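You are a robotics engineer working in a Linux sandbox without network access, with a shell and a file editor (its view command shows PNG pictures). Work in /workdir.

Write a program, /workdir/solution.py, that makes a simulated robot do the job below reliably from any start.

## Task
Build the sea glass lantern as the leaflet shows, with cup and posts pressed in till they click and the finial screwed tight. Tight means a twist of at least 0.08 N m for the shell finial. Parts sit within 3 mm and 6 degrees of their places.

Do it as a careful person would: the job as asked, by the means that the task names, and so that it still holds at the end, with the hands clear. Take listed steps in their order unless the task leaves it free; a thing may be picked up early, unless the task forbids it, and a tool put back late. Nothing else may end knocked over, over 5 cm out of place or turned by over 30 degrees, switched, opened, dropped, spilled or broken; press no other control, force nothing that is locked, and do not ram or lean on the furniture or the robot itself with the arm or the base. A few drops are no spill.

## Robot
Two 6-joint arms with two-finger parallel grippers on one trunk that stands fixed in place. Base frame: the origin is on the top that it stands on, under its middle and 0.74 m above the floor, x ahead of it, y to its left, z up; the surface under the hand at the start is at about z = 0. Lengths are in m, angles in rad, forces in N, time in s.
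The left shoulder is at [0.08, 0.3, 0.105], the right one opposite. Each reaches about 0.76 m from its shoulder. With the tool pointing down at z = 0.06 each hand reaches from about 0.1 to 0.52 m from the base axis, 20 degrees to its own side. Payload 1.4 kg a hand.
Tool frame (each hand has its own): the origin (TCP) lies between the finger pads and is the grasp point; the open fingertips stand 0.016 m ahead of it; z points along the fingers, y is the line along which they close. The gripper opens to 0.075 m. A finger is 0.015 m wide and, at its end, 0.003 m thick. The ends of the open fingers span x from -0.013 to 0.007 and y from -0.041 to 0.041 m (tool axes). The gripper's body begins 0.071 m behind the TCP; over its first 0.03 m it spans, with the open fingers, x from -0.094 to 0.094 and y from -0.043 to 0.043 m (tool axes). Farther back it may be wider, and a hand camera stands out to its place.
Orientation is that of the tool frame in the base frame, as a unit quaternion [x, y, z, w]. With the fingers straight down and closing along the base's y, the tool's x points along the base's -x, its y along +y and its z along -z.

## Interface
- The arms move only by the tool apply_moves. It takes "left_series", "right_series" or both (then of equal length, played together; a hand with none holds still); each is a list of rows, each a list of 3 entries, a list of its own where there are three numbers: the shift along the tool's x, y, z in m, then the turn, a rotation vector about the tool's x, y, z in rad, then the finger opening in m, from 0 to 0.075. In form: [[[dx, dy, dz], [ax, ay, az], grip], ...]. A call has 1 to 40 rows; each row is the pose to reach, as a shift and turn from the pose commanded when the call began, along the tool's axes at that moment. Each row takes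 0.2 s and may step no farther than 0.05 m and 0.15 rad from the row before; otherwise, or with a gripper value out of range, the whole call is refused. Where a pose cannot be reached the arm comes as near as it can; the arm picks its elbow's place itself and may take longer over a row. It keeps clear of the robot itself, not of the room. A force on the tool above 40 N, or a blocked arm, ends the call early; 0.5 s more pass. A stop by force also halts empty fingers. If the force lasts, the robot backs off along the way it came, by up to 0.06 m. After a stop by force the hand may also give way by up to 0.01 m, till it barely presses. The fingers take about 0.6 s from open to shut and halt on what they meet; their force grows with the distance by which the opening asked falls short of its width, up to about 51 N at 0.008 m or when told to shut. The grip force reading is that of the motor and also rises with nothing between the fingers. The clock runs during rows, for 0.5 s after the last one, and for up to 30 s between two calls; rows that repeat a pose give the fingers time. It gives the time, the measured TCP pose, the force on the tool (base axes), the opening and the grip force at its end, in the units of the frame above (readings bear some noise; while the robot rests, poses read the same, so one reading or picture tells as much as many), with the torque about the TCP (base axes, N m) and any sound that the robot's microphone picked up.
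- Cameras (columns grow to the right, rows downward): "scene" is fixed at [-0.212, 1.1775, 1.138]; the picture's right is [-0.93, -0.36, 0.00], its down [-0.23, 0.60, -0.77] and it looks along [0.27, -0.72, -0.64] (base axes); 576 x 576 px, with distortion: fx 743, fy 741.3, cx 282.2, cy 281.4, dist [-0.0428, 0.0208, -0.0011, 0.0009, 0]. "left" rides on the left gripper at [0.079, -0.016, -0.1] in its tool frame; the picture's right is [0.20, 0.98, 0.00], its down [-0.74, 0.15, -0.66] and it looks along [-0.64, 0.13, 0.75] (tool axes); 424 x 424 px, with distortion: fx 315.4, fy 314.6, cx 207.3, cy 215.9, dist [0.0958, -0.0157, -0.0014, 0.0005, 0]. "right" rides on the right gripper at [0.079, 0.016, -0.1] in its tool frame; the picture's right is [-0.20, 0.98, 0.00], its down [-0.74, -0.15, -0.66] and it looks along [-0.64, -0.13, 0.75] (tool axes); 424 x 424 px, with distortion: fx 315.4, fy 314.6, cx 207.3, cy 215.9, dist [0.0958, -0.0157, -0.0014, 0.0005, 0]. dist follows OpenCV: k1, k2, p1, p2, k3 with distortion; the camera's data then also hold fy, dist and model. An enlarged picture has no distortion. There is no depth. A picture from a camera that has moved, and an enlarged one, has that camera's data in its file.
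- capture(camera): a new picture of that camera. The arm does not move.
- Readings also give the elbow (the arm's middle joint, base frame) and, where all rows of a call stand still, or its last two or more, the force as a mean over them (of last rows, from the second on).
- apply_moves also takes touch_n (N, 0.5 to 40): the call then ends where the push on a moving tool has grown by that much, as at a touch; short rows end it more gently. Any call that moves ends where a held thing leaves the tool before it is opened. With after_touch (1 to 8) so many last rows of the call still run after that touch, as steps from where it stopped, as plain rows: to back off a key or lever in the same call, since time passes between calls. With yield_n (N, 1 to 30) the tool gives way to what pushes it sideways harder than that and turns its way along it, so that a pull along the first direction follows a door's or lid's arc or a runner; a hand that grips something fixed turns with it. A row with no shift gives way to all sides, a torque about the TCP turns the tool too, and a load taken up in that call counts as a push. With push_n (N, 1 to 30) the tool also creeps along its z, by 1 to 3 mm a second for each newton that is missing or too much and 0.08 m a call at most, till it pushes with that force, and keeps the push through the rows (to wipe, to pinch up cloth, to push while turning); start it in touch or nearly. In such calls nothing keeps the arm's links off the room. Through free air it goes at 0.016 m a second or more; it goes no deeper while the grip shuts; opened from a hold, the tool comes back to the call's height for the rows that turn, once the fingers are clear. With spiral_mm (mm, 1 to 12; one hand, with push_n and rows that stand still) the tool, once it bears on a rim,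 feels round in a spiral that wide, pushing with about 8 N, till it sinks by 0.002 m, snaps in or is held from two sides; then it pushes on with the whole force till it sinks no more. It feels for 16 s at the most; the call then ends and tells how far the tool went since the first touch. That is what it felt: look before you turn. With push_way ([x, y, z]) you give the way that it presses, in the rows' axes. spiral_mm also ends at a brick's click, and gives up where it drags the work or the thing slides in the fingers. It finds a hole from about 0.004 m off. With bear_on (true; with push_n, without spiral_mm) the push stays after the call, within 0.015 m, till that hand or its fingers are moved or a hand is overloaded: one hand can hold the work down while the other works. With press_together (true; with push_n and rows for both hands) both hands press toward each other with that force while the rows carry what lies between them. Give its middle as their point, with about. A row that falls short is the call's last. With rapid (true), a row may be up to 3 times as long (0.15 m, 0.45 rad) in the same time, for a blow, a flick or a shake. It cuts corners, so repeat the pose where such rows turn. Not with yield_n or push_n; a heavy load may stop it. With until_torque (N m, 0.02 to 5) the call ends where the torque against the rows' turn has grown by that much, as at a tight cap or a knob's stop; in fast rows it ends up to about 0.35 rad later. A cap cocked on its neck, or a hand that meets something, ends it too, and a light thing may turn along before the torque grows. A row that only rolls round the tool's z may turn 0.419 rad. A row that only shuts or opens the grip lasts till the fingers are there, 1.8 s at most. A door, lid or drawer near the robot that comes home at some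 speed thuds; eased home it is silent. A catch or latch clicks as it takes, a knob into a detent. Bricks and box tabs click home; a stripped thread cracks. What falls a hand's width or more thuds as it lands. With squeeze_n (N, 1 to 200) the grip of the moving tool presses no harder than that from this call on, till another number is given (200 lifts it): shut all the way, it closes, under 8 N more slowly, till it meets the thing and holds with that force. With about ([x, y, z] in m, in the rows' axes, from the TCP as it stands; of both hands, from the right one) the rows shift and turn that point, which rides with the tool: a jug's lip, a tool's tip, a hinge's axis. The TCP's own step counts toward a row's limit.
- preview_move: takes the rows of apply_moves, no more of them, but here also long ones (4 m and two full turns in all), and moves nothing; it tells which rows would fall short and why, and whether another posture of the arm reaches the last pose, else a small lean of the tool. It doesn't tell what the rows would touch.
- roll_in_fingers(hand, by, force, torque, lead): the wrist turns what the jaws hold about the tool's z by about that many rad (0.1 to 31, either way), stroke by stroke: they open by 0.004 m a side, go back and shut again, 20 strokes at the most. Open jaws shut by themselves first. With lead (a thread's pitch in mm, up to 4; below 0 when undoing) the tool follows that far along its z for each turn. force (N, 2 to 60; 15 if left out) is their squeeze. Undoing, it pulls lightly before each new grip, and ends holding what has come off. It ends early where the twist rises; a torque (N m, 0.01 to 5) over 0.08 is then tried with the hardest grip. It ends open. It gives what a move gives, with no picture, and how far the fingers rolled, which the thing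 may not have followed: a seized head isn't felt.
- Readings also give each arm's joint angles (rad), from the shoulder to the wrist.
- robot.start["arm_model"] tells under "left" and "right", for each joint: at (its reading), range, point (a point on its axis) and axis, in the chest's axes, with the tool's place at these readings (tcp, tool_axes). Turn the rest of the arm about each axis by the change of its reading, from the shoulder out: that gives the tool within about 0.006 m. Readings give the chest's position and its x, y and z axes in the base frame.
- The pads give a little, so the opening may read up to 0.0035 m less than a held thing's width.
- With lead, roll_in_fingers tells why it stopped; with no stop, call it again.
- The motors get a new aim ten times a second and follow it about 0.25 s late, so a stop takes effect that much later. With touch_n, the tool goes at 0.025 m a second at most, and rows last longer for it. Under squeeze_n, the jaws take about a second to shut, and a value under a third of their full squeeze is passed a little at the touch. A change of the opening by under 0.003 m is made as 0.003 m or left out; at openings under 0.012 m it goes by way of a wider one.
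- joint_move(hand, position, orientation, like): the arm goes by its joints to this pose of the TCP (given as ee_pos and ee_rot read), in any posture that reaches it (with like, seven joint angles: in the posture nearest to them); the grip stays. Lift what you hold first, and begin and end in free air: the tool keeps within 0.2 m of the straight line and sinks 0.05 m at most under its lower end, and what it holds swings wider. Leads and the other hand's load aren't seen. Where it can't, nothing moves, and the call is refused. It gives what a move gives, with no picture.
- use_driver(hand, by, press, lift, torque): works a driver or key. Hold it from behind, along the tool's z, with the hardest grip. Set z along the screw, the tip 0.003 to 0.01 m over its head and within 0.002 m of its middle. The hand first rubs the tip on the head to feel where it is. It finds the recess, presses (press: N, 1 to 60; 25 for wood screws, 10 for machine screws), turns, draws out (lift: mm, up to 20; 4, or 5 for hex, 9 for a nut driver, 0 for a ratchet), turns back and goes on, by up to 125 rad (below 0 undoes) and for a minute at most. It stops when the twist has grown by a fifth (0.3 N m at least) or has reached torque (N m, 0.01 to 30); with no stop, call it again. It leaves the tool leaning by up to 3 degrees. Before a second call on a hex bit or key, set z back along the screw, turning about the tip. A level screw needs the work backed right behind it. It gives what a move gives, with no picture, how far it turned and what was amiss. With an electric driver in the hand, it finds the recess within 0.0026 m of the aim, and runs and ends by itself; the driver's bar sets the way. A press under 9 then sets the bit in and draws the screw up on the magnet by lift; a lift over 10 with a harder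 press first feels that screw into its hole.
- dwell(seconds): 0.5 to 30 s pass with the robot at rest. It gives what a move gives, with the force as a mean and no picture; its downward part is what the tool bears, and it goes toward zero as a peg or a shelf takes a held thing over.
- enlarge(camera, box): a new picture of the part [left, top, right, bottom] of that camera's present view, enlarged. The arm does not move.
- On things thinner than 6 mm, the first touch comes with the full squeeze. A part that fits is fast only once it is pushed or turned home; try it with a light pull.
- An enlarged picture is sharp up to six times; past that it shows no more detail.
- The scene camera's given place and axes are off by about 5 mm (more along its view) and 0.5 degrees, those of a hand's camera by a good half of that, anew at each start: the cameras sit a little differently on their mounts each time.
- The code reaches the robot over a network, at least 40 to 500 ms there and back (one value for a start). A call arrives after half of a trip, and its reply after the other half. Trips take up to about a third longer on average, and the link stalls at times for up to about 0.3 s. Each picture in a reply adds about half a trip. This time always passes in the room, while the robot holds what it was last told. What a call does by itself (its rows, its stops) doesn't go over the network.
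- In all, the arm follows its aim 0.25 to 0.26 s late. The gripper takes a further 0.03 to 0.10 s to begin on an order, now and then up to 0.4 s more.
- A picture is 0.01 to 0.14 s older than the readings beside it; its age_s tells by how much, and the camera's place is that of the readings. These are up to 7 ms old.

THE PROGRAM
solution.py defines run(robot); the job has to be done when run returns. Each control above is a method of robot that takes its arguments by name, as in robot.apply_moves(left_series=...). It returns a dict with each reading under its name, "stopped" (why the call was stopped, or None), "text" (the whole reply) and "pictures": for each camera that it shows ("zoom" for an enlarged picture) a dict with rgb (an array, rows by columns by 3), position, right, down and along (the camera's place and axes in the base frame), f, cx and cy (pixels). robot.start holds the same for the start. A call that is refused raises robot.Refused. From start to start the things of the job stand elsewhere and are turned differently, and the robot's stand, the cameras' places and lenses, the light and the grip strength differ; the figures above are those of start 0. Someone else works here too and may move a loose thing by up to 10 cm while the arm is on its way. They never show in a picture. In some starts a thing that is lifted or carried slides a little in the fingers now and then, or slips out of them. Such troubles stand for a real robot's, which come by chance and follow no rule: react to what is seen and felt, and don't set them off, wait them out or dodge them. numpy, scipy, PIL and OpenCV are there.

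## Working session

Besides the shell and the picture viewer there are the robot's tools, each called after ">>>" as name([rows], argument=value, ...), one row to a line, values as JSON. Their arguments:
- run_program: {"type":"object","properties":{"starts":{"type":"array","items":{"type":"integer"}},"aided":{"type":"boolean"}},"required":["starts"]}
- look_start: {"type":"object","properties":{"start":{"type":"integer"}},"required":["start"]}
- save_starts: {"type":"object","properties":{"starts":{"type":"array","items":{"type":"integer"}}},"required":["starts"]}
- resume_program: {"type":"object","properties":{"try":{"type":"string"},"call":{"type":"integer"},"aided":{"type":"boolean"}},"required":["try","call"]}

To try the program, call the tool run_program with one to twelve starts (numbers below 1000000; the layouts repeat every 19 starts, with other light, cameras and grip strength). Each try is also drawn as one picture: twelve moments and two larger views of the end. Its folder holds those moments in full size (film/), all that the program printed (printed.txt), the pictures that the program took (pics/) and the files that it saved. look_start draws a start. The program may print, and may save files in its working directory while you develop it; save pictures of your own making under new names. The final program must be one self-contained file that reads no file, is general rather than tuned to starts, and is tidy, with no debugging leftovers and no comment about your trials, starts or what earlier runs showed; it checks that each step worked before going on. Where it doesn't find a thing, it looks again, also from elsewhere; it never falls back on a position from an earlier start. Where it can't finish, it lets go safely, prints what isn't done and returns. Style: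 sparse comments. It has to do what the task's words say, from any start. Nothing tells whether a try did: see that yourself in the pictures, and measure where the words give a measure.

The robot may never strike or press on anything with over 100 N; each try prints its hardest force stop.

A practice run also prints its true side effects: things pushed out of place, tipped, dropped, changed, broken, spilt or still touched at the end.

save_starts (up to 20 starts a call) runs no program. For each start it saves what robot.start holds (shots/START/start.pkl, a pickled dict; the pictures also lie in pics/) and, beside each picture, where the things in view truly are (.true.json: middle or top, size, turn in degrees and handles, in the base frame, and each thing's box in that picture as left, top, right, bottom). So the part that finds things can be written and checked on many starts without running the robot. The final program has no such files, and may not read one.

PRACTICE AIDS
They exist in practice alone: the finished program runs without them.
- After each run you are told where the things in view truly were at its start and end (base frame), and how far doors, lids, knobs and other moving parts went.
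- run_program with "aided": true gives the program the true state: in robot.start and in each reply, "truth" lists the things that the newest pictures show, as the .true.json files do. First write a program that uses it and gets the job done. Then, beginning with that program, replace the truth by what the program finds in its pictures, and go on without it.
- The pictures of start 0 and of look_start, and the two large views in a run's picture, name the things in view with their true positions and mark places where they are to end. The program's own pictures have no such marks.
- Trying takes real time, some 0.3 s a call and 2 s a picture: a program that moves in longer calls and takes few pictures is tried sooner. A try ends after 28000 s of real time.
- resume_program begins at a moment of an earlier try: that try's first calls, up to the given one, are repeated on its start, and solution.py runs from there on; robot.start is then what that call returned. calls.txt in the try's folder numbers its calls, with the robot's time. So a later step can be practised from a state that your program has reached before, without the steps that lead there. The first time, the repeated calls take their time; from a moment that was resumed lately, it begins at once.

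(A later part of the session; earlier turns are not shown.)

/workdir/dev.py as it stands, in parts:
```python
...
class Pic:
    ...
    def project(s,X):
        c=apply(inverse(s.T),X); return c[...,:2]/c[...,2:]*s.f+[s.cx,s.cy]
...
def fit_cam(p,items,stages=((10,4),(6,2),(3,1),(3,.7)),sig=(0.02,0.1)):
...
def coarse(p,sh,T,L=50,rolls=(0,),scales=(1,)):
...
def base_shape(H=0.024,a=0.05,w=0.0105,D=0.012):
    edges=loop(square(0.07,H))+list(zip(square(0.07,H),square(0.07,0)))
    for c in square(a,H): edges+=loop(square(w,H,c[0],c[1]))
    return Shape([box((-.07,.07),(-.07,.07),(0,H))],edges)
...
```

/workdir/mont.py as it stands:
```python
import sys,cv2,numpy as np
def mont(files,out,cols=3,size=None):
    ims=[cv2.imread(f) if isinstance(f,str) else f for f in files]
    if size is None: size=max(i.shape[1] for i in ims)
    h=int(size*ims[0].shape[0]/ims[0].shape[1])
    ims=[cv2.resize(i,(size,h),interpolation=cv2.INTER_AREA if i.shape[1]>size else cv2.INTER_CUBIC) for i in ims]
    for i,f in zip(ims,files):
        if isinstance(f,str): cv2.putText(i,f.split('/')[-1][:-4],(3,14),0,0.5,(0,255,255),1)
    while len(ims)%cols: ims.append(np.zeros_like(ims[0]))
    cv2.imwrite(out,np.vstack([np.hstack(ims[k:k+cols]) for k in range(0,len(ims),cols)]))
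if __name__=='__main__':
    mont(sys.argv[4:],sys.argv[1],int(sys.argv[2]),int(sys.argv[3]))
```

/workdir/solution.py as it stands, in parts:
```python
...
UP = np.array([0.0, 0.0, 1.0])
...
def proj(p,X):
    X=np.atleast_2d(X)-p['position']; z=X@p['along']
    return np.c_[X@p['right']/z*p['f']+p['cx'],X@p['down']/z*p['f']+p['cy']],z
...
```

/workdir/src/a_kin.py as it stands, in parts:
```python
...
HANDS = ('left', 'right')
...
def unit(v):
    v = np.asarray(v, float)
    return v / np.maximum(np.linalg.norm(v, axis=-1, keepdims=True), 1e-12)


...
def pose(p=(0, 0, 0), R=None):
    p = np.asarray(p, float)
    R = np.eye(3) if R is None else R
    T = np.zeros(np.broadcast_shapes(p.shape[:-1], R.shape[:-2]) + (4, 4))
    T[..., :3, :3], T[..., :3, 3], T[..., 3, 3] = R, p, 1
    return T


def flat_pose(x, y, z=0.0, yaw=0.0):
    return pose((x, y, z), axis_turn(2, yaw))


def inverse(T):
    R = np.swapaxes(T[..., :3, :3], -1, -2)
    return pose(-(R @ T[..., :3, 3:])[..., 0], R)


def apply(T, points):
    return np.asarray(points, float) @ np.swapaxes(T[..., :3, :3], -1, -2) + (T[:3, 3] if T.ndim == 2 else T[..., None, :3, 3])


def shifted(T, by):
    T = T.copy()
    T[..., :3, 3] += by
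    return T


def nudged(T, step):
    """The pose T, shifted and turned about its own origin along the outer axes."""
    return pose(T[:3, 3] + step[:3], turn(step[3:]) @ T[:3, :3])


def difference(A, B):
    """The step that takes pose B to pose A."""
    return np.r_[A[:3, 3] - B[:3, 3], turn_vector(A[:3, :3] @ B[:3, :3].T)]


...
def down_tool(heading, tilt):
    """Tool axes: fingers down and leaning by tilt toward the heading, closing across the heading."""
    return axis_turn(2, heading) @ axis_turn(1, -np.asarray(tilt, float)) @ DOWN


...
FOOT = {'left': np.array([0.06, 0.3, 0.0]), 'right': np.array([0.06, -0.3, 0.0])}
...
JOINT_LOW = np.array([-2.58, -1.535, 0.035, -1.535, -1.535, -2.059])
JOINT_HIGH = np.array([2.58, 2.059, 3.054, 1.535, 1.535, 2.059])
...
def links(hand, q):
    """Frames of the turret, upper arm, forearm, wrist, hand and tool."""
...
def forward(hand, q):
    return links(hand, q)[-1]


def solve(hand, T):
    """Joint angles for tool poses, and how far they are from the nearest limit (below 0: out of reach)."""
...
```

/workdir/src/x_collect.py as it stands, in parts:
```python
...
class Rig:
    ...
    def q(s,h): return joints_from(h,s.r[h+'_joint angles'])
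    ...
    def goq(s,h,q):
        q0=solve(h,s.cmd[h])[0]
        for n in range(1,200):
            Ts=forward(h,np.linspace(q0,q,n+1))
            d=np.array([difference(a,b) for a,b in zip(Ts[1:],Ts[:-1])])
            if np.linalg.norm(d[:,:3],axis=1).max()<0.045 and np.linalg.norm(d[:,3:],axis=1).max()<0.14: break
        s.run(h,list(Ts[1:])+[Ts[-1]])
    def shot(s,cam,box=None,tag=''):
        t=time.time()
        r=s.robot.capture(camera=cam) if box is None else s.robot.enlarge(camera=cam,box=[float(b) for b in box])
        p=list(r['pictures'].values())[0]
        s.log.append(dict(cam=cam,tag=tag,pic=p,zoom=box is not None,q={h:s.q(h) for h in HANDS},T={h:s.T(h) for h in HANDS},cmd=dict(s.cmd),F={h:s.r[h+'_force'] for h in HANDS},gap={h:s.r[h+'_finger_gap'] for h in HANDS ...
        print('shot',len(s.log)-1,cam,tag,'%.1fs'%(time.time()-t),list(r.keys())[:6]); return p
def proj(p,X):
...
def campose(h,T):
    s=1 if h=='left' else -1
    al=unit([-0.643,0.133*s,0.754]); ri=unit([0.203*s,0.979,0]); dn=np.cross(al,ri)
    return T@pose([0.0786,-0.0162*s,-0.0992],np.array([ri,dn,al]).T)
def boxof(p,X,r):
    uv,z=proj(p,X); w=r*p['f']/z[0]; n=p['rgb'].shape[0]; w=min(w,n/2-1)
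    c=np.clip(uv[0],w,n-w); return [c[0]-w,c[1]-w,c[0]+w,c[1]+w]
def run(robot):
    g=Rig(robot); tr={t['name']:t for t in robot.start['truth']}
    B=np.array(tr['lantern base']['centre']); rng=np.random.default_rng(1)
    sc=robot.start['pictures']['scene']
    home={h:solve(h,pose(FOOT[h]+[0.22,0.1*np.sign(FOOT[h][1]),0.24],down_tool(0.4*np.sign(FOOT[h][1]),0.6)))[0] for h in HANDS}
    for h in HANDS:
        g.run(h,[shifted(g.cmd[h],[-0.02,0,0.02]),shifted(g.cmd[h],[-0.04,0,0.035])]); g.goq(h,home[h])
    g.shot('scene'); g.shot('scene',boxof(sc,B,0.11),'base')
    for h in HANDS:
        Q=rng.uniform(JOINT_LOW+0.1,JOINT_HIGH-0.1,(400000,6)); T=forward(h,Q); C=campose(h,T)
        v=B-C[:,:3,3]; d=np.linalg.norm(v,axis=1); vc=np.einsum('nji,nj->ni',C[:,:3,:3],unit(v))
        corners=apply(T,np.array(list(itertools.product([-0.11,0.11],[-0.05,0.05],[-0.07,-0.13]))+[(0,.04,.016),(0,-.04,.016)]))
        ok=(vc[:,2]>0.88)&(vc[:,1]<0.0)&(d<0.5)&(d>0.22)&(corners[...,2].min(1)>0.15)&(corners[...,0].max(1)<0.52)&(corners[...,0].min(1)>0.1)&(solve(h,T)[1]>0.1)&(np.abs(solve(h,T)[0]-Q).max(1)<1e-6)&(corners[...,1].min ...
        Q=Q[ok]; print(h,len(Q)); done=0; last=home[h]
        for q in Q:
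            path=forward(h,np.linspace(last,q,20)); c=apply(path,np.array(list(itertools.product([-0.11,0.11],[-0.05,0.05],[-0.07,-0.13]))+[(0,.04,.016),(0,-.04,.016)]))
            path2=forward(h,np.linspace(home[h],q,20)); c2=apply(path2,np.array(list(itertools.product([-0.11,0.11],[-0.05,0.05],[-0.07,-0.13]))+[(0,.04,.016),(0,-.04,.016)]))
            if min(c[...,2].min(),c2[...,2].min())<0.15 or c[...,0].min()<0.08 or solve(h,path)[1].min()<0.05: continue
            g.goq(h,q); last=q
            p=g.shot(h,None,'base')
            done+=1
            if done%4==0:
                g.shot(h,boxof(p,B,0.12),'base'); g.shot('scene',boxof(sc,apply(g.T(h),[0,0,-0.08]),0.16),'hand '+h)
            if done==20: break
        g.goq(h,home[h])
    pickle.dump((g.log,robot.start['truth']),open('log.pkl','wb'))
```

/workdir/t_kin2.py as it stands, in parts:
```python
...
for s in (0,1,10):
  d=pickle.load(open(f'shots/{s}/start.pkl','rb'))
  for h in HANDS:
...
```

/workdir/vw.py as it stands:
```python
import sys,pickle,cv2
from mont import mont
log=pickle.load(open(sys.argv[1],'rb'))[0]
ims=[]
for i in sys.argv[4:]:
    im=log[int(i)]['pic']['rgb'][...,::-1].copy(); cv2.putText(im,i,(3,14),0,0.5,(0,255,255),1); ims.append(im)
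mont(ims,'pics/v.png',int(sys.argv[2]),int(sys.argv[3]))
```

```bash
cd /workdir; python3 - <<'E'
s=open('src/x_collect.py').read()
s=s[:s.index('def run(robot):')].replace("        print('shot',len(s.log)-1,cam,tag,'%.1fs'%(time.time()-t),list(r.keys())[:6]); return p","        return p")
open('src/x_rig.py','w').write(s)
E
cat > src/x_collect2.py <<'E'
HULL=np.array(list(itertools.product([-0.1,0.0],[-0.07,0.07],[-0.06,-0.13]))+[(0,.04,.016),(0,-.04,.016),(.1,.03,-.1),(.1,-.03,-.1),(-.044,0,-.22)])
def safe(h,Q):
    T=forward(h,Q); c=apply(T,HULL); sg=np.sign(FOOT[h][1])
    return (c[...,2].min(-1)>0.145)&(c[...,0].max(-1)<0.53)&((c[...,0].min(-1)>0.1)|((c[...,1]*sg).min(-1)>0.42))&((c[...,1]*sg).min(-1)>-0.12)&(solve(h,T)[1]>0.08)&(np.abs(solve(h,T)[0]-Q).max(-1)<1e-6)&(T[...,2,2]<0.3)
def run(robot):
    g=Rig(robot); tr={}
    for t in robot.start['truth']: tr.setdefault(t['name'],t)
    rng=np.random.default_rng(1); sc=robot.start['pictures']['scene']
    home={h:solve(h,pose(FOOT[h]+[0.22,0.1*np.sign(FOOT[h][1]),0.24],down_tool(0.4*np.sign(FOOT[h][1]),0.6)))[0] for h in HANDS}
    for h in HANDS:
        g.run(h,[shifted(g.cmd[h],[-0.02,0,0.02]),shifted(g.cmd[h],[-0.04,0,0.035])]); g.goq(h,home[h])
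    S={}
    for h in HANDS:
        Q=rng.uniform(JOINT_LOW+0.1,JOINT_HIGH-0.1,(600000,6)); Q[:,0]*=0.6; Q=np.vstack([q[safe(h,q)] for q in np.split(Q,12)])
        Q=Q[np.all([safe(h,home[h]+(Q-home[h])*t) for t in np.linspace(.1,.9,7)],0)]; S[h]=Q
    def go(h,q):
        if not safe(h,np.linspace(solve(h,g.cmd[h])[0],q,20)).all(): g.goq(h,home[h])
        g.goq(h,q)
    for h,names in (('left',['lantern base','corner post','top frame','votive candle','candle cup']),('right',['lantern base','sea glass pane','lantern roof','shell finial','candle cup'])):
        Q=S[h]; C=campose(h,forward(h,Q))
        for n in names:
            B=np.array(tr[n]['centre']); v=B-C[:,:3,3]; d=np.linalg.norm(v,axis=1); u=unit(v); vc=np.einsum('nji,nj->ni',C[:,:3,:3],u)
            ok=np.flatnonzero((vc[:,2]>0.88)&(vc[:,1]<-0.15)&(d<0.45)&(d>0.12)); pick=[ok[np.argmin(-u[ok,2])]]
            for k in range(4): pick.append(ok[np.argmax(np.min([np.linalg.norm(u[ok]-u[j],axis=1) for j in pick],0))])
            for j in pick:
                go(h,Q[j]); p=g.shot(h,None,n); r=np.linalg.norm(tr[n]['size'])/2+0.018
                g.shot(h,boxof(p,B,r),n)
                if n=='corner post': g.shot(h,boxof(p,B+[0,0,0.055],0.035),n+' top')
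        g.goq(h,home[h])
    CL=campose('left',forward('left',S['left'])); TR=forward('right',S['right']); PR=apply(TR,np.array([[-0.02,0,-0.05]]))[:,0]
    okl=np.flatnonzero(apply(forward('left',S['left']),HULL)[...,1].min(1)>0.06)[:3000]; okr=np.flatnonzero(apply(TR,HULL)[...,1].max(1)<0.0)[:3000]
    v=PR[okr][None]-CL[okl,:3,3][:,None]; d=np.linalg.norm(v,axis=2); u=v/d[...,None]; vc=np.einsum('lji,lrj->lri',CL[okl,:3,:3],u); ut=np.einsum('rji,lrj->lri',TR[okr,:3,:3],u)
    for ax in ((1,0,0),(-1,0,0),(0,1,0),(0,-1,0),(0,0,-1)):
        s=(ut@np.array(ax,float))*((vc[...,2]>0.9)&(vc[...,1]<-0.2)&(d<0.7)&(d>0.35)); l,r=np.unravel_index(s.argmax(),s.shape)
        g.goq('left',home['left']); go('right',S['right'][okr[r]]); go('left',S['left'][okl[l]]); p=g.shot('left',None,'grip')
        for gap in (0.075,0.0):
            g.grip['right']=gap; g.run('right',[g.cmd['right']]*4); g.shot('left',boxof(p,PR[okr[r]],0.13),'grip %s %s'%(ax,gap))
        g.grip['right']=0.075
    for h in HANDS:
        g.goq(h,home[h])
        for gap in (0.075,0.05,0.02,0.0):
            g.grip[h]=gap; g.run(h,[g.cmd[h]]*4); p=g.shot(h,None,'own'); g.shot(h,[100,100,330,330],'own')
    pickle.dump((g.log,robot.start['truth']),open('log.pkl','wb'))
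E
cat src/a_kin.py src/x_rig.py src/x_collect2.py > solution.py
```

```text
(no output)
```

>>> run_program(starts=[4], aided=true)

```text
start 4: the program ran to its end; ended at 401 s after 244 calls; force stops 0; side effects: none; picture: runs/005_start4/film.png
truly, at the start (base frame, m): lantern base middle [0.259, -0.081, 0.017], turned -131.0 degrees; sea glass pane middle [0.442, -0.192, 0.057], turned -1.0 degrees; sea glass pane middle [0.44, -0.272, 0.057], turned -1.0 degrees; sea glass pane middle [0.441, -0.232, 0.057], turned -1.0 degrees; sea glass pane middle [0.439, -0.312, 0.057], turned -1.0 degrees; votive candle middle [0.241, 0.094, 0.025], turned -68.0 degrees; top frame middle [0.218, 0.315, 0.006], turned -3.0 degrees; lantern roof middle [0.282, -0.287, 0.03], turned -2.0 degrees; corner post middle [0.407, 0.208, 0.07], turned -83.0 degrees; corner post middle [0.412, 0.158, 0.07], turned -83.0 degrees; corner post middle [0.418, 0.109, 0.07], turned -83.0 degrees; corner post middle [0.424, 0.059, 0.07], turned -83.0 degrees; candle cup middle [0.442, -0.044, 0.012], turned 89.0 degrees; shell finial middle [0.475, -0.465, 0.014], turned -96.0 degrees; pane block middle [0.44, -0.252, 0.013], turned -91.0 degrees; post block middle [0.415, 0.134, 0.014], turned -83.0 degrees
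truly, at the end (base frame, m): lantern base middle [0.259, -0.081, 0.017], turned -131.0 degrees; sea glass pane middle [0.442, -0.192, 0.057], turned -1.0 degrees; sea glass pane middle [0.44, -0.272, 0.057], turned -1.0 degrees; sea glass pane middle [0.441, -0.232, 0.057], turned -1.0 degrees; sea glass pane middle [0.439, -0.312, 0.057], turned -1.0 degrees; votive candle middle [0.241, 0.094, 0.025], turned -68.0 degrees; top frame middle [0.218, 0.315, 0.006], turned -3.0 degrees; lantern roof middle [0.282, -0.287, 0.03], turned -2.0 degrees; corner post middle [0.407, 0.208, 0.07], turned -83.0 degrees; corner post middle [0.412, 0.158, 0.07], turned -83.0 degrees; corner post middle [0.418, 0.109, 0.07], turned -83.0 degrees; corner post middle [0.424, 0.059, 0.07], turned -83.0 degrees; candle cup middle [0.442, -0.044, 0.012], turned 89.0 degrees; shell finial middle [0.475, -0.465, 0.014], turned -96.0 degrees; pane block middle [0.44, -0.252, 0.013], turned -91.0 degrees; wick bar middle [0.48, 0.58, 0.007], turned -90.0 degrees
!! stopped in row 17 (right hand): the arm was blocked (forearm on something outside); the commanded pose is now the measured one []
!! None ['right hand out of reach, approached as far as the arm can: row 18 (row 18: joint 4 at its end (1 is at the shoulder); short by 0.007 m and 0.14 rad)']
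```

```bash
cd /workdir; python3 -c "
import pickle
log=pickle.load(open('runs/005_start4/log.pkl','rb'))[0]
d={}
for i,l in enumerate(log):
    if l['zoom']: d.setdefault(l['cam']+' '+l['tag'],[]).append(i)
print(d)"
```

```text
{'left lantern base': [1, 3, 5, 7, 9], 'left corner post': [11, 14, 17, 20, 23], 'left corner post top': [12, 15, 18, 21, 24], 'left top frame': [26, 28, 30, 32, 34], 'left votive candle': [36, 38, 40, 42, 44], 'left candle cup': [46, 48, 50, 52, 54], 'right lantern base': [56, 58, 60, 62, 64], 'right sea glass pane': [66, 68, 70, 72, 74], 'right lantern roof': [76, 78, 80, 82, 84], 'right shell finial': [86, 88, 90, 92, 94], 'right candle cup': [96, 98, 100, 102, 104], 'left grip (1, 0, 0) 0.075': [106], 'left grip (1, 0, 0) 0.0': [107], 'left grip (-1, 0, 0) 0.075': [109], 'left grip (-1, 0, 0) 0.0': [110], 'left grip (0, 1, 0) 0.075': [112], 'left grip (0, 1, 0) 0.0': [113], 'left grip (0, -1, 0) 0.075': [115], 'left grip (0, -1, 0) 0.0': [116], 'left grip (0, 0, -1) 0.075': [118], 'left grip (0, 0, -1) 0.0': [119], 'left own': [121, 123, 125, 127], 'right own': [129, 131, 133, 135]}
```

```bash
cd /workdir
python3 vw.py runs/005_start4/log.pkl 5 345 11 14 17 20 23 12 15 18 21 24 66 68 70 72 74; cp pics/v.png pics/v2.png;  python3 vw.py runs/005_start4/log.pkl 5 345 76 78 80 82 84 86 88 90 92 94 96 98 100 102 104 26 28 30 38 40; grep -n "blocked" runs/005_start4/calls.txt
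```

```text
(no output)
```

View /workdir/pics/v2.png

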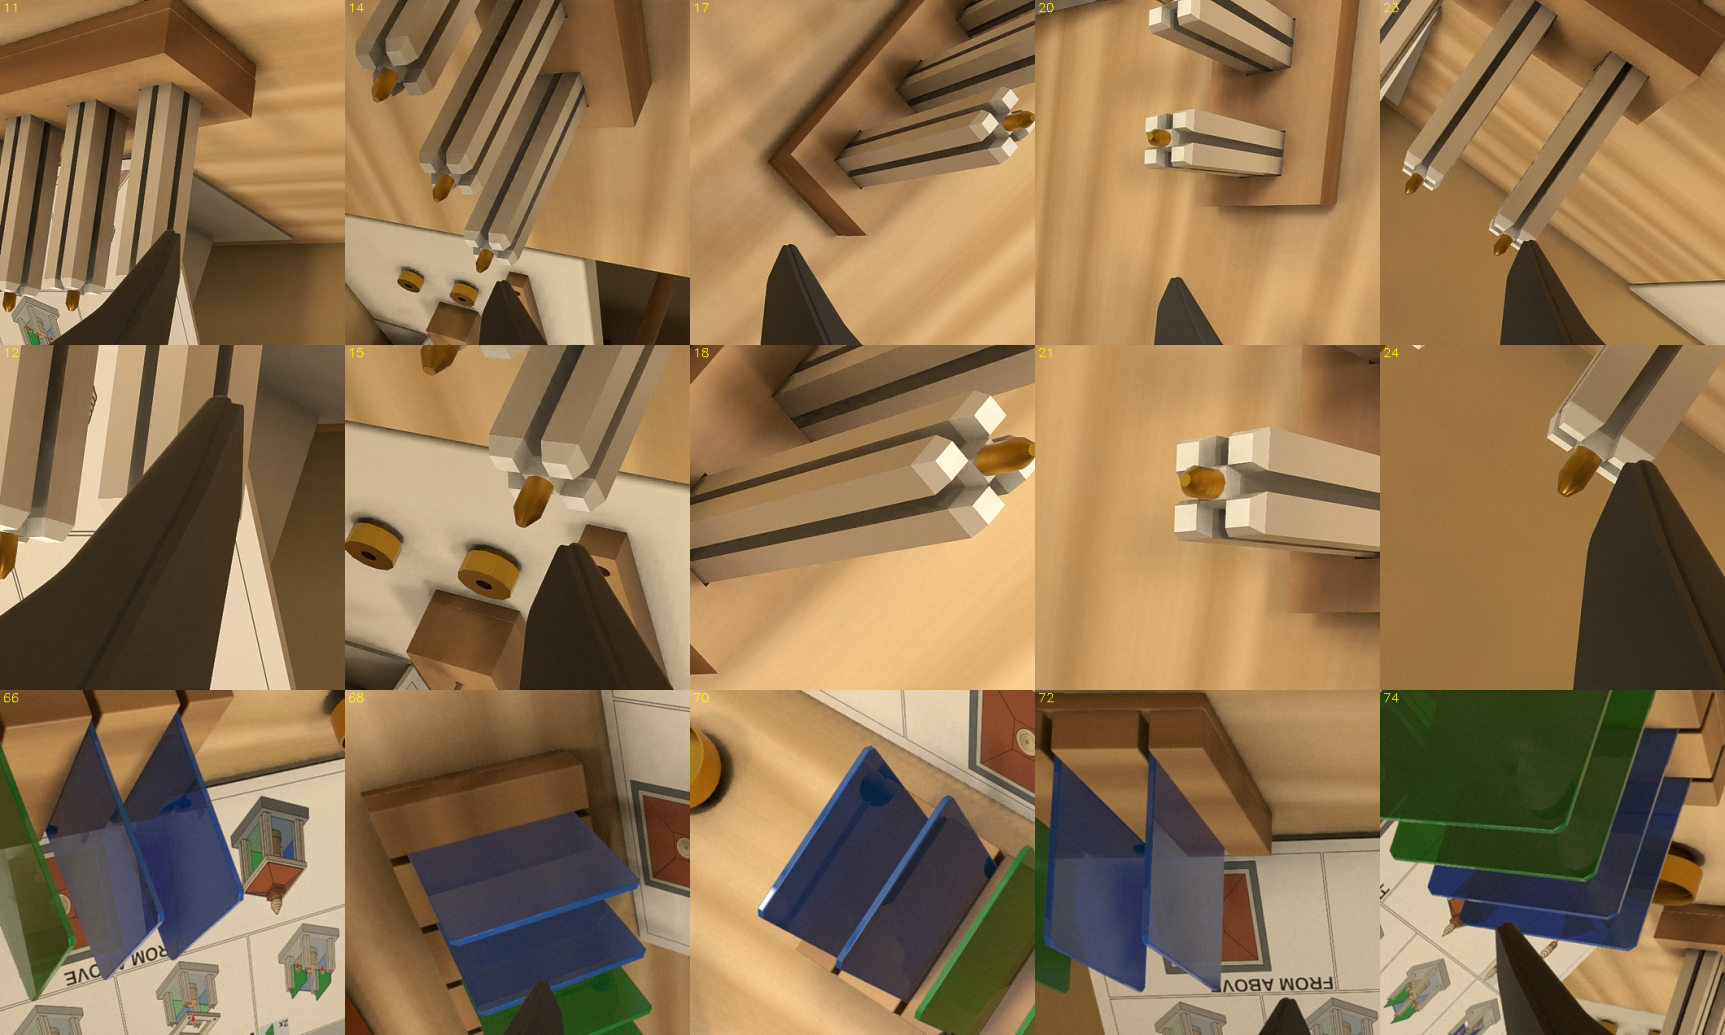

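View /workdir/pics/v.png

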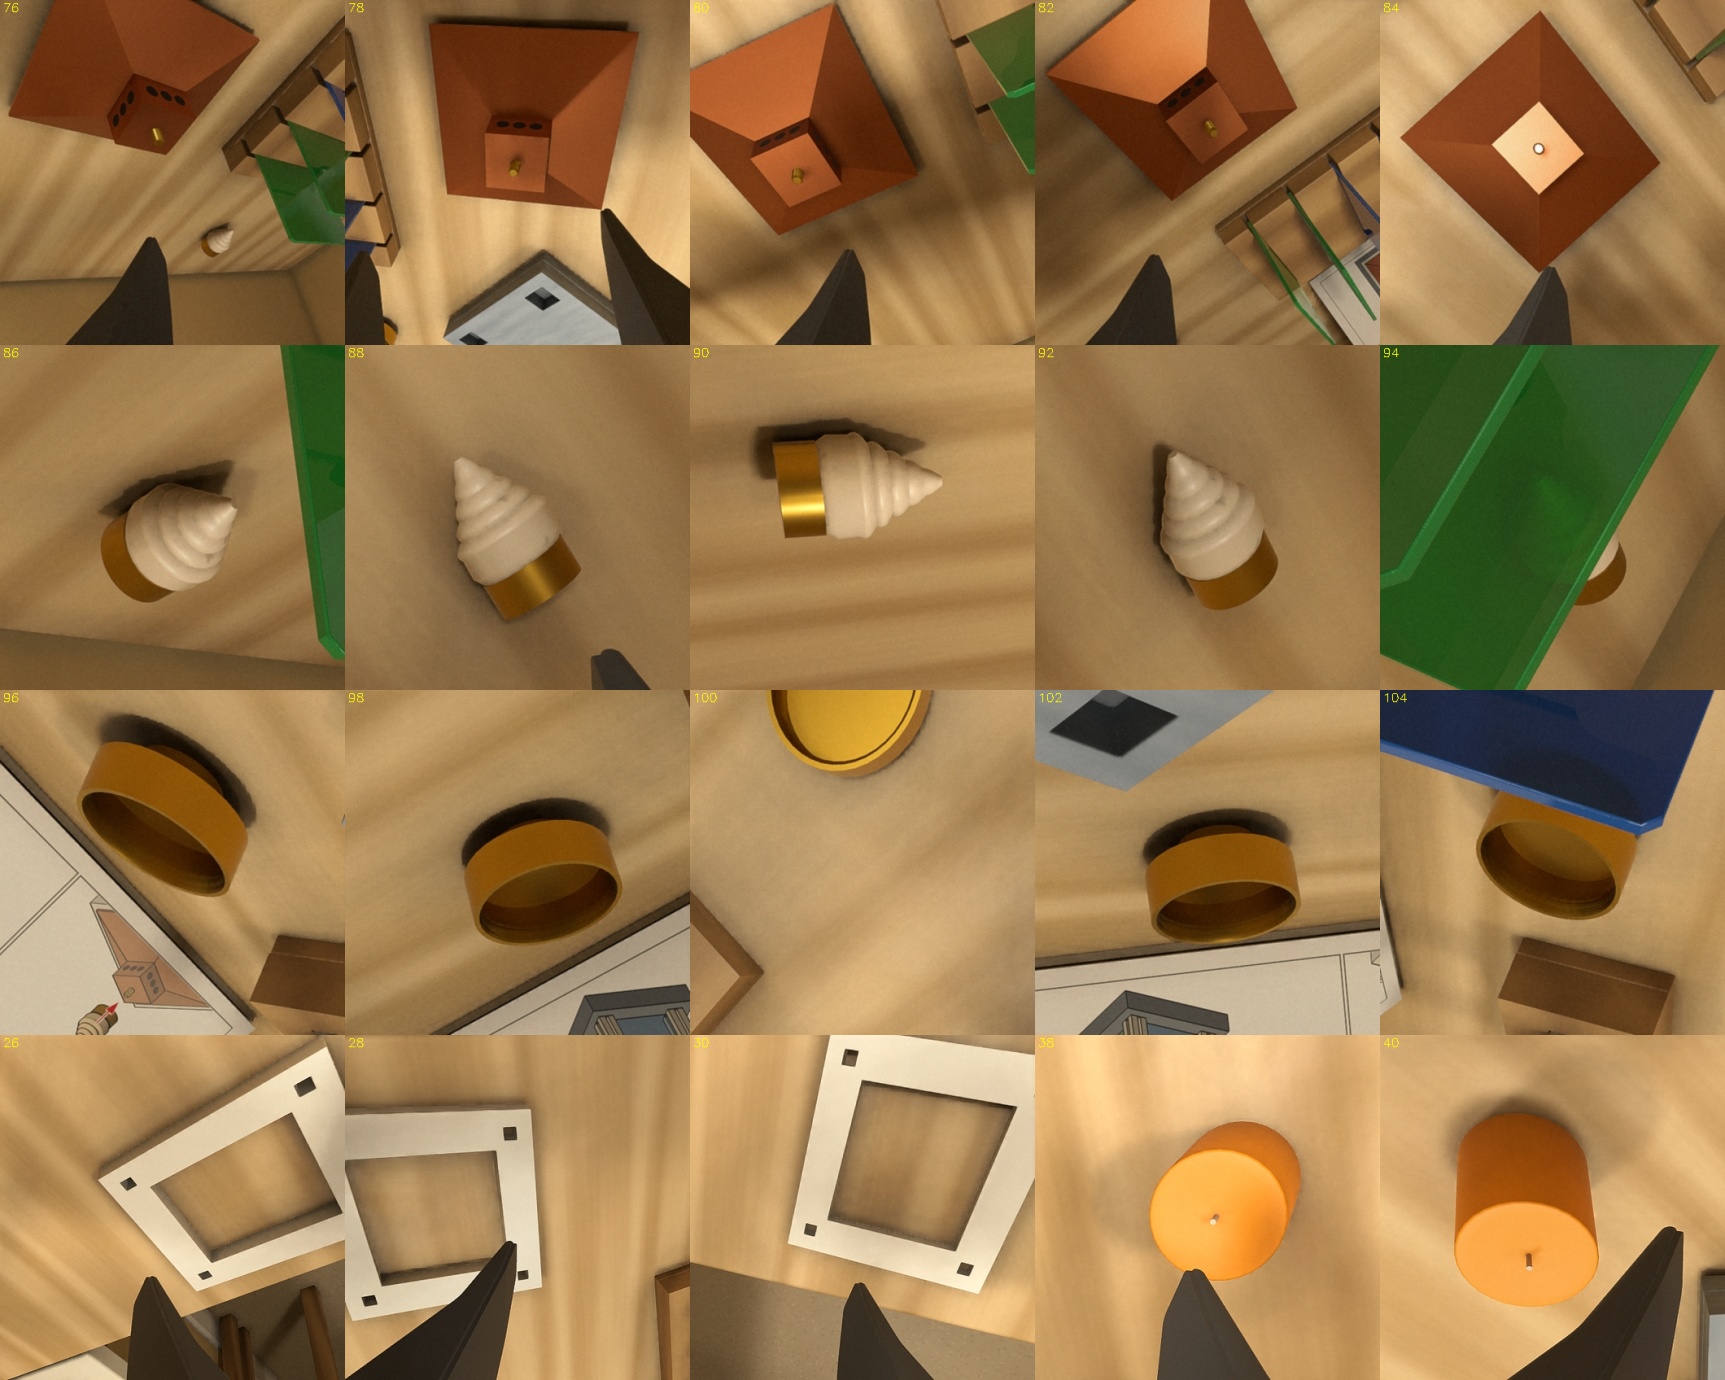

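```bash
cd /workdir; cat >> dev.py <<'E'
def campose(h):
    s=1 if h=='left' else -1
    al=unit([-0.643,0.133*s,0.754]); ri=unit([0.203*s,0.979,0]); ri=unit(ri-al*(ri@al)); dn=np.cross(al,ri)
    return pose([0.0786,-0.0162*s,-0.0992],np.array([ri,dn,al]).T)
def grav(h,q):
    F=links(h,q); ms=[(1.2,F[1][:3,3]*.4+F[2][:3,3]*.6,1),(0.9,(F[2][:3,3]+F[3][:3,3])/2,2),(0.45,apply(F[3],[0.05,0,-0.05]),3),(0.9,apply(F[5],[-0.044,0,-0.10]),5)]
    ax=[UP,F[1][:3,1],F[2][:3,1],F[3][:3,1],F[4][:3,0],F[4][:3,2]]; pt=[f[:3,3] for f in F[:5]]+[F[4][:3,3]]
    return np.array([sum(np.cross(c-pt[j],-UP*9.81*m)@ax[j] for m,c,k in ms if k>=j) for j in range(6)])
KG=np.radians([0,0.08,0.1,0.25,0.5,0])
def truetool(h,q,x): return forward(h,q+x[:6]+KG*grav(h,q))
def truecam(h,q,x): return truetool(h,q,x)@campose(h)@nudged(np.eye(4),x[6:12])
def calib(h,o):
    from scipy.optimize import least_squares
    def res(x):
        r=[np.linalg.solve(np.linalg.cholesky(np.linalg.inv(H)+np.diag([0.0005**2]*3+[0.002**2]*3)),difference(truecam(h,q,x),T)) for q,T,H in o]
        return np.r_[np.concatenate(r),x[:6]/0.03,x[6:9]/[0.002,0.002,0.005],x[9:12]/0.003]
    return least_squares(res,np.zeros(12),loss='soft_l1',f_scale=2).x
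E
cat > t_grip.py <<'E'
exec(open('dev.py').read())
log,truth=pickle.load(open('runs/005_start4/log.pkl','rb')); b=[t for t in truth if t['name']=='lantern base'][0]
T=flat_pose(*b['centre'][:2],0,np.radians(b['yaw'])); sh=base_shape(H=0.024,a=0.0481); O={h:[] for h in HANDS}
for l in log:
    if l['tag']=='lantern base':
        p=Pic(l['pic']); coarse(p,sh,T,60,np.radians([-4,-2,0,2,4]),(0.96,1,1.04)); r=fit_cam(p,[(sh,T)])
        if r[0]>0.7: O[l['cam']].append((l['q'][l['cam']],p.T,r[2]))
X={h:calib(h,O[h]) for h in HANDS}; pickle.dump(X,open('cal005.pkl','wb'))
for h in HANDS: print(len(O[h]),np.degrees(X[h][:6]),X[h][6:9]*1000)
ims=[]
for i in (106,107,112,113,118,119):
    l=log[i]; p=Pic(l['pic']); p.T=truecam('left',l['q']['left'],X['left']); Tt=truetool('right',l['q']['right'],X['right'])
    # rectify onto a tool plane, 2.5 px/mm
    ax={106:(1,2,0),107:(1,2,0),112:(0,2,1),113:(0,2,1),118:(0,1,2),119:(0,1,2)}[i]; off={0:0.0,1:0.0,2:-0.065}[ax[2]]
    a=np.arange(560)/2500-0.112; bb=np.arange(560)/2500-(0.19 if ax[1]==2 else 0.112)
    P=np.zeros((560,560,3)); P[...,ax[0]]=a[None]; P[...,ax[1]]=bb[:,None]; P[...,ax[2]]=off
    uv=p.project(apply(Tt,P.reshape(-1,3))).reshape(560,560,2).astype(np.float32)
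    im=cv2.remap((255*(p.rgb[...,::-1]/255.)**0.6).astype(np.uint8),uv[...,0],uv[...,1],cv2.INTER_CUBIC); g=im.copy()
    for v in range(-200,201,20):
        x=int(round((v/1000-a[0])*2500)); y=int(round((v/1000-bb[0])*2500))
        cv2.line(g,(x,0),(x,560),(255,255,0) if v else (0,0,255),1); cv2.line(g,(0,y),(560,y),(255,255,0) if v else (0,0,255),1)
        cv2.putText(im,str(v),(x+1,552),0,0.35,(0,0,0),1); cv2.putText(im,str(v),(1,y-2),0,0.35,(0,0,0),1)
    ims.append(cv2.addWeighted(im,0.7,g,0.3,0)); print(i,apply(inverse(Tt),p.T[:3,3]),l['gap']['right'])
mont([ims[k] for k in (0,2,4,1,3,5)],'pics/v.png',3,560)
E
python3 t_grip.py
```

```text
10 [-1.0547 -2.0096  0.719  -1.9293  1.7122 -0.3364] [ 0.384   1.1188 -0.1651]
10 [-0.096  -0.7831  1.5148 -1.9276  0.6579 -1.0523] [ 1.7632  4.3178 -8.5934]
106 [-0.3466 -0.0652  0.116 ] 0.0751
107 [-0.3464 -0.0661  0.116 ] 0.0
112 [ 0.0843 -0.3743 -0.0649] 0.0745
113 [ 0.0848 -0.3729 -0.0633] 0.0
118 [-0.0797 -0.1568  0.1789] 0.0748
119 [-0.082  -0.1569  0.1787] 0.0
```

View /workdir/pics/v.png

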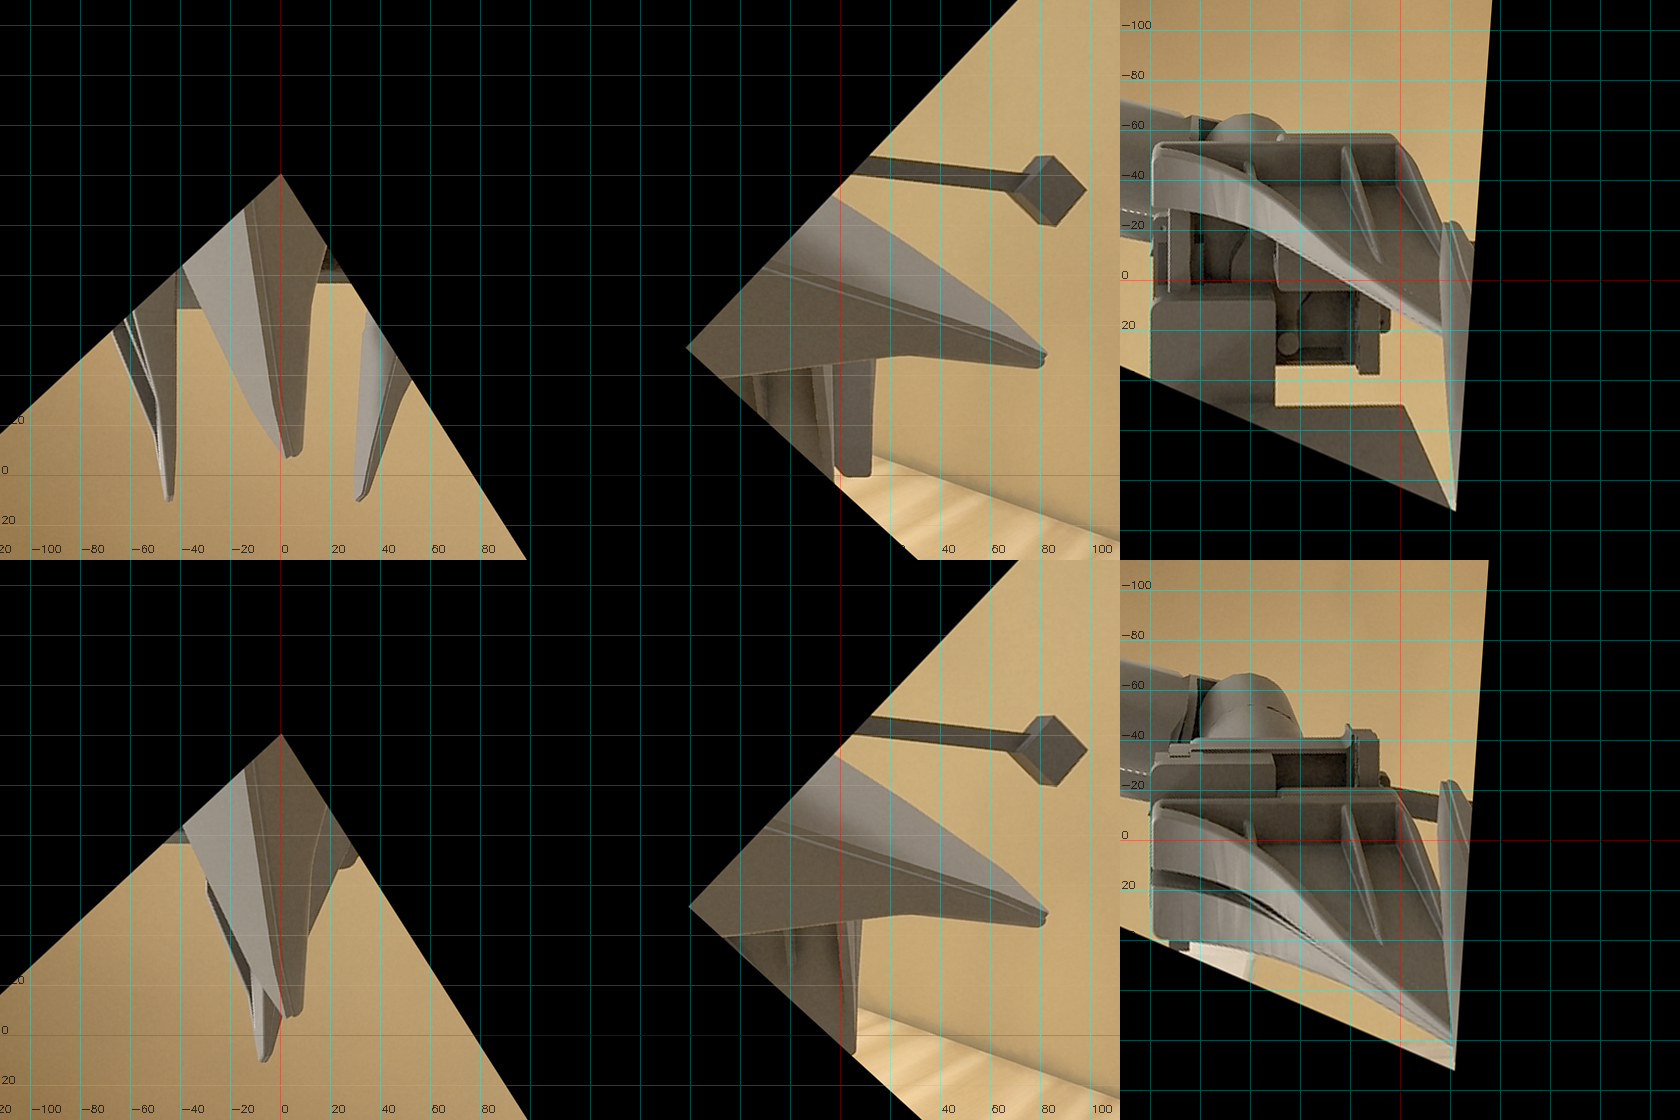

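```bash
cd /workdir; cat > t_top.py <<'E'
exec(open('dev.py').read())
ims=[]
for s in (0,3,4,9,14,16):
    p=Pic(pickle.load(open(f'shots/{s}/start.pkl','rb'))['pictures']['scene'])
    x=0.9-np.arange(400)*0.003; y=0.8-np.arange(560)*0.003
    P=np.zeros((400,560,3)); P[...,0]=x[:,None]; P[...,1]=y[None]
    uv=p.project(P.reshape(-1,3)).reshape(400,560,2).astype(np.float32); im=cv2.remap(p.rgb[...,::-1].copy(),uv[...,0],uv[...,1],cv2.INTER_LINEAR); g=im.copy()
    for v in range(-8,10):
        cv2.line(g,(0,int((0.9-v/10)/0.003)),(560,int((0.9-v/10)/0.003)),(255,255,0),1); cv2.line(g,(int((0.8-v/10)/0.003),0),(int((0.8-v/10)/0.003),400),(255,255,0),1)
        cv2.putText(im,'%.1f'%(v/10),(1,int((0.9-v/10)/0.003)),0,.35,(255,255,255)); cv2.putText(im,'%.1f'%(v/10),(int((0.8-v/10)/0.003),396),0,.35,(255,255,255))
    ims.append(cv2.addWeighted(im,.75,g,.25,0))
mont(ims,'pics/v2.png',3,560)
E
python3 t_top.py
cat > src/x_collect3.py <<'E'
HULL=np.array(list(itertools.product([-0.1,0.0],[-0.07,0.07],[-0.06,-0.13]))+[(0,.04,.016),(0,-.04,.016),(.1,.03,-.1),(.1,-.03,-.1),(-.044,0,-.22)])
def safe(h,Q):
    F=links(h,Q); T=F[-1]; c=np.concatenate([apply(T,HULL),F[3][...,None,:3,3]],-2); sg=np.sign(FOOT[h][1])
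    return (c[...,2].min(-1)>0.145)&(c[...,0].max(-1)<0.5)&(c[...,0].min(-1)>0.1)&((c[...,1]*sg).min(-1)>-0.15)&(c[...,1].min(-1)>-0.5)&(solve(h,T)[1]>0.08)&(np.abs(solve(h,T)[0]-Q).max(-1)<1e-6)&(T[...,2,2]<0.3)
def run(robot):
    g=Rig(robot); rng=np.random.default_rng(1); sc=robot.start['pictures']['scene']; eye=sc['position']
    home={h:solve(h,pose(FOOT[h]+[0.25,0.0,0.24],down_tool(0,0.6)))[0] for h in HANDS}
    for h in HANDS:
        g.run(h,[shifted(g.cmd[h],[-0.02,0,0.02]),shifted(g.cmd[h],[-0.04,0,0.035])]); g.goq(h,home[h])
    g.goq('left',home['left']+[1.2,0,0,0,0,0]); h='right'
    Q=rng.uniform(JOINT_LOW+0.1,JOINT_HIGH-0.1,(1800000,6)); Q[:,0]=Q[:,0]*0.3+0.5; Q=np.vstack([q[safe(h,q)] for q in np.split(Q,36)])
    Q=Q[np.all([safe(h,home[h]+(Q-home[h])*t) for t in np.linspace(.1,.9,7)],0)]
    T=forward(h,Q); P=apply(T,np.array([[-0.02,0,-0.07]]))[:,0]; ut=np.einsum('nji,nj->ni',T[:,:3,:3],unit(eye-P)); uv=proj(sc,P)[0]; vis=((uv>90)&(uv<486)).all(1)
    for ax in ((1,0,0),(-1,0,0),(0,1,0),(0,-1,0),(0,0,1),(0,0,-1)):
        s=(ut@np.array(ax,float))*vis; j=s.argmax(); print(ax,round(s[j],3))
        if s[j]<0.9: continue
        g.goq(h,home[h]); g.goq(h,Q[j])
        for gap in (0.075,0.0):
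            g.grip[h]=gap; g.run(h,[g.cmd[h]]*4); g.shot('scene',boxof(sc,P[j],0.15),'grip %s %s'%(ax,gap))
    pickle.dump((g.log,None),open('log.pkl','wb'))
E
cat src/a_kin.py src/x_rig.py src/x_collect3.py > solution.py
```

```text
(no output)
```

View /workdir/pics/v2.png

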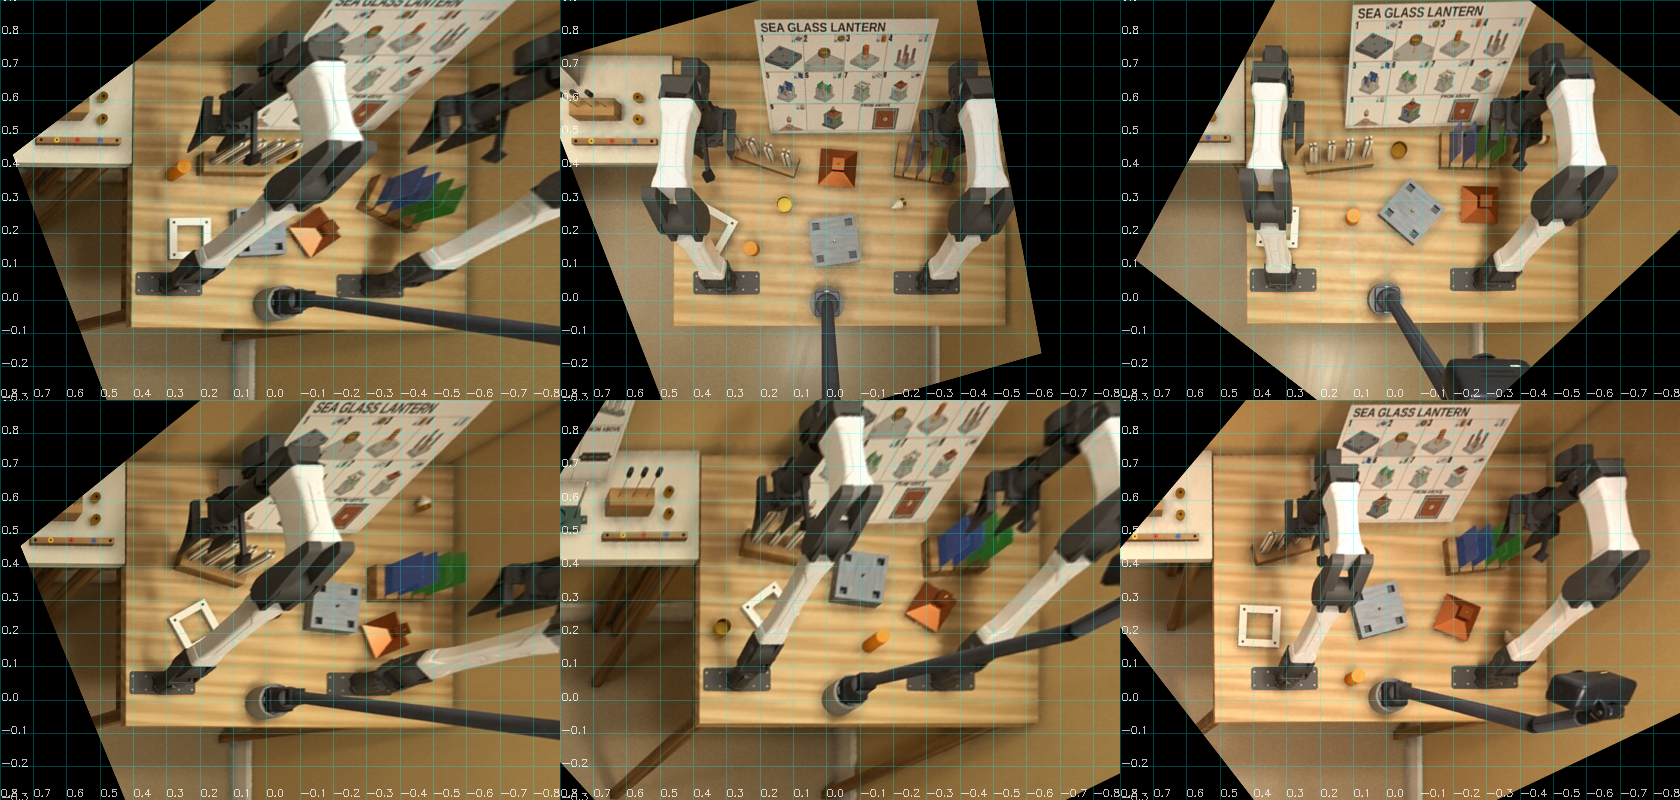

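>>> run_program(starts=[5])

```text
start 5: the program ran to its end; ended at 66 s after 35 calls; force stops 0; side effects: none; picture: runs/006_start5/film.png
truly, at the start (base frame, m): lantern base middle [0.248, -0.122, 0.017], turned 23.0 degrees; sea glass pane middle [0.391, -0.284, 0.057], turned -9.0 degrees; sea glass pane middle [0.378, -0.362, 0.057], turned -9.0 degrees; sea glass pane middle [0.385, -0.323, 0.057], turned -9.0 degrees; sea glass pane middle [0.372, -0.402, 0.057], turned -9.0 degrees; votive candle middle [0.351, 0.052, 0.025], turned 4.0 degrees; top frame middle [0.185, 0.19, 0.006], turned -77.0 degrees; lantern roof middle [0.211, -0.364, 0.03], turned 100.0 degrees; corner post middle [0.34, 0.293, 0.07], turned -97.0 degrees; corner post middle [0.334, 0.244, 0.07], turned -97.0 degrees; corner post middle [0.329, 0.194, 0.07], turned -97.0 degrees; corner post middle [0.323, 0.144, 0.07], turned -97.0 degrees; candle cup middle [0.442, -0.099, 0.012], turned 3.0 degrees; pane block middle [0.381, -0.343, 0.013], turned -99.0 degrees; post block middle [0.332, 0.219, 0.014], turned -97.0 degrees; lantern leaflet middle [0.603, -0.112, 0.133], turned -88.0 degrees
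truly, at the end (base frame, m): lantern base middle [0.248, -0.122, 0.017], turned 23.0 degrees; sea glass pane middle [0.391, -0.284, 0.057], turned -9.0 degrees; sea glass pane middle [0.378, -0.362, 0.057], turned -9.0 degrees; sea glass pane middle [0.385, -0.323, 0.057], turned -9.0 degrees; sea glass pane middle [0.372, -0.402, 0.057], turned -9.0 degrees; top frame middle [0.185, 0.19, 0.006], turned -77.0 degrees; lantern roof middle [0.211, -0.364, 0.03], turned 100.0 degrees; corner post middle [0.34, 0.293, 0.07], turned -97.0 degrees; corner post middle [0.334, 0.244, 0.07], turned -97.0 degrees; corner post middle [0.329, 0.194, 0.07], turned -97.0 degrees; corner post middle [0.323, 0.144, 0.07], turned -97.0 degrees; candle cup middle [0.442, -0.099, 0.012], turned 3.0 degrees; shell finial middle [0.222, -0.502, 0.014], turned -14.0 degrees; pane block middle [0.381, -0.343, 0.013], turned -99.0 degrees; lantern leaflet middle [0.603, -0.112, 0.133], turned -88.0 degrees; wick bar middle [0.48, 0.58, 0.007], turned -90.0 degrees
(1, 0, 0) 1.0
(-1, 0, 0) 1.0
(0, 1, 0) 1.0
(0, -1, 0) 0.89
(0, 0, 1) 0.996
(0, 0, -1) 1.0
```

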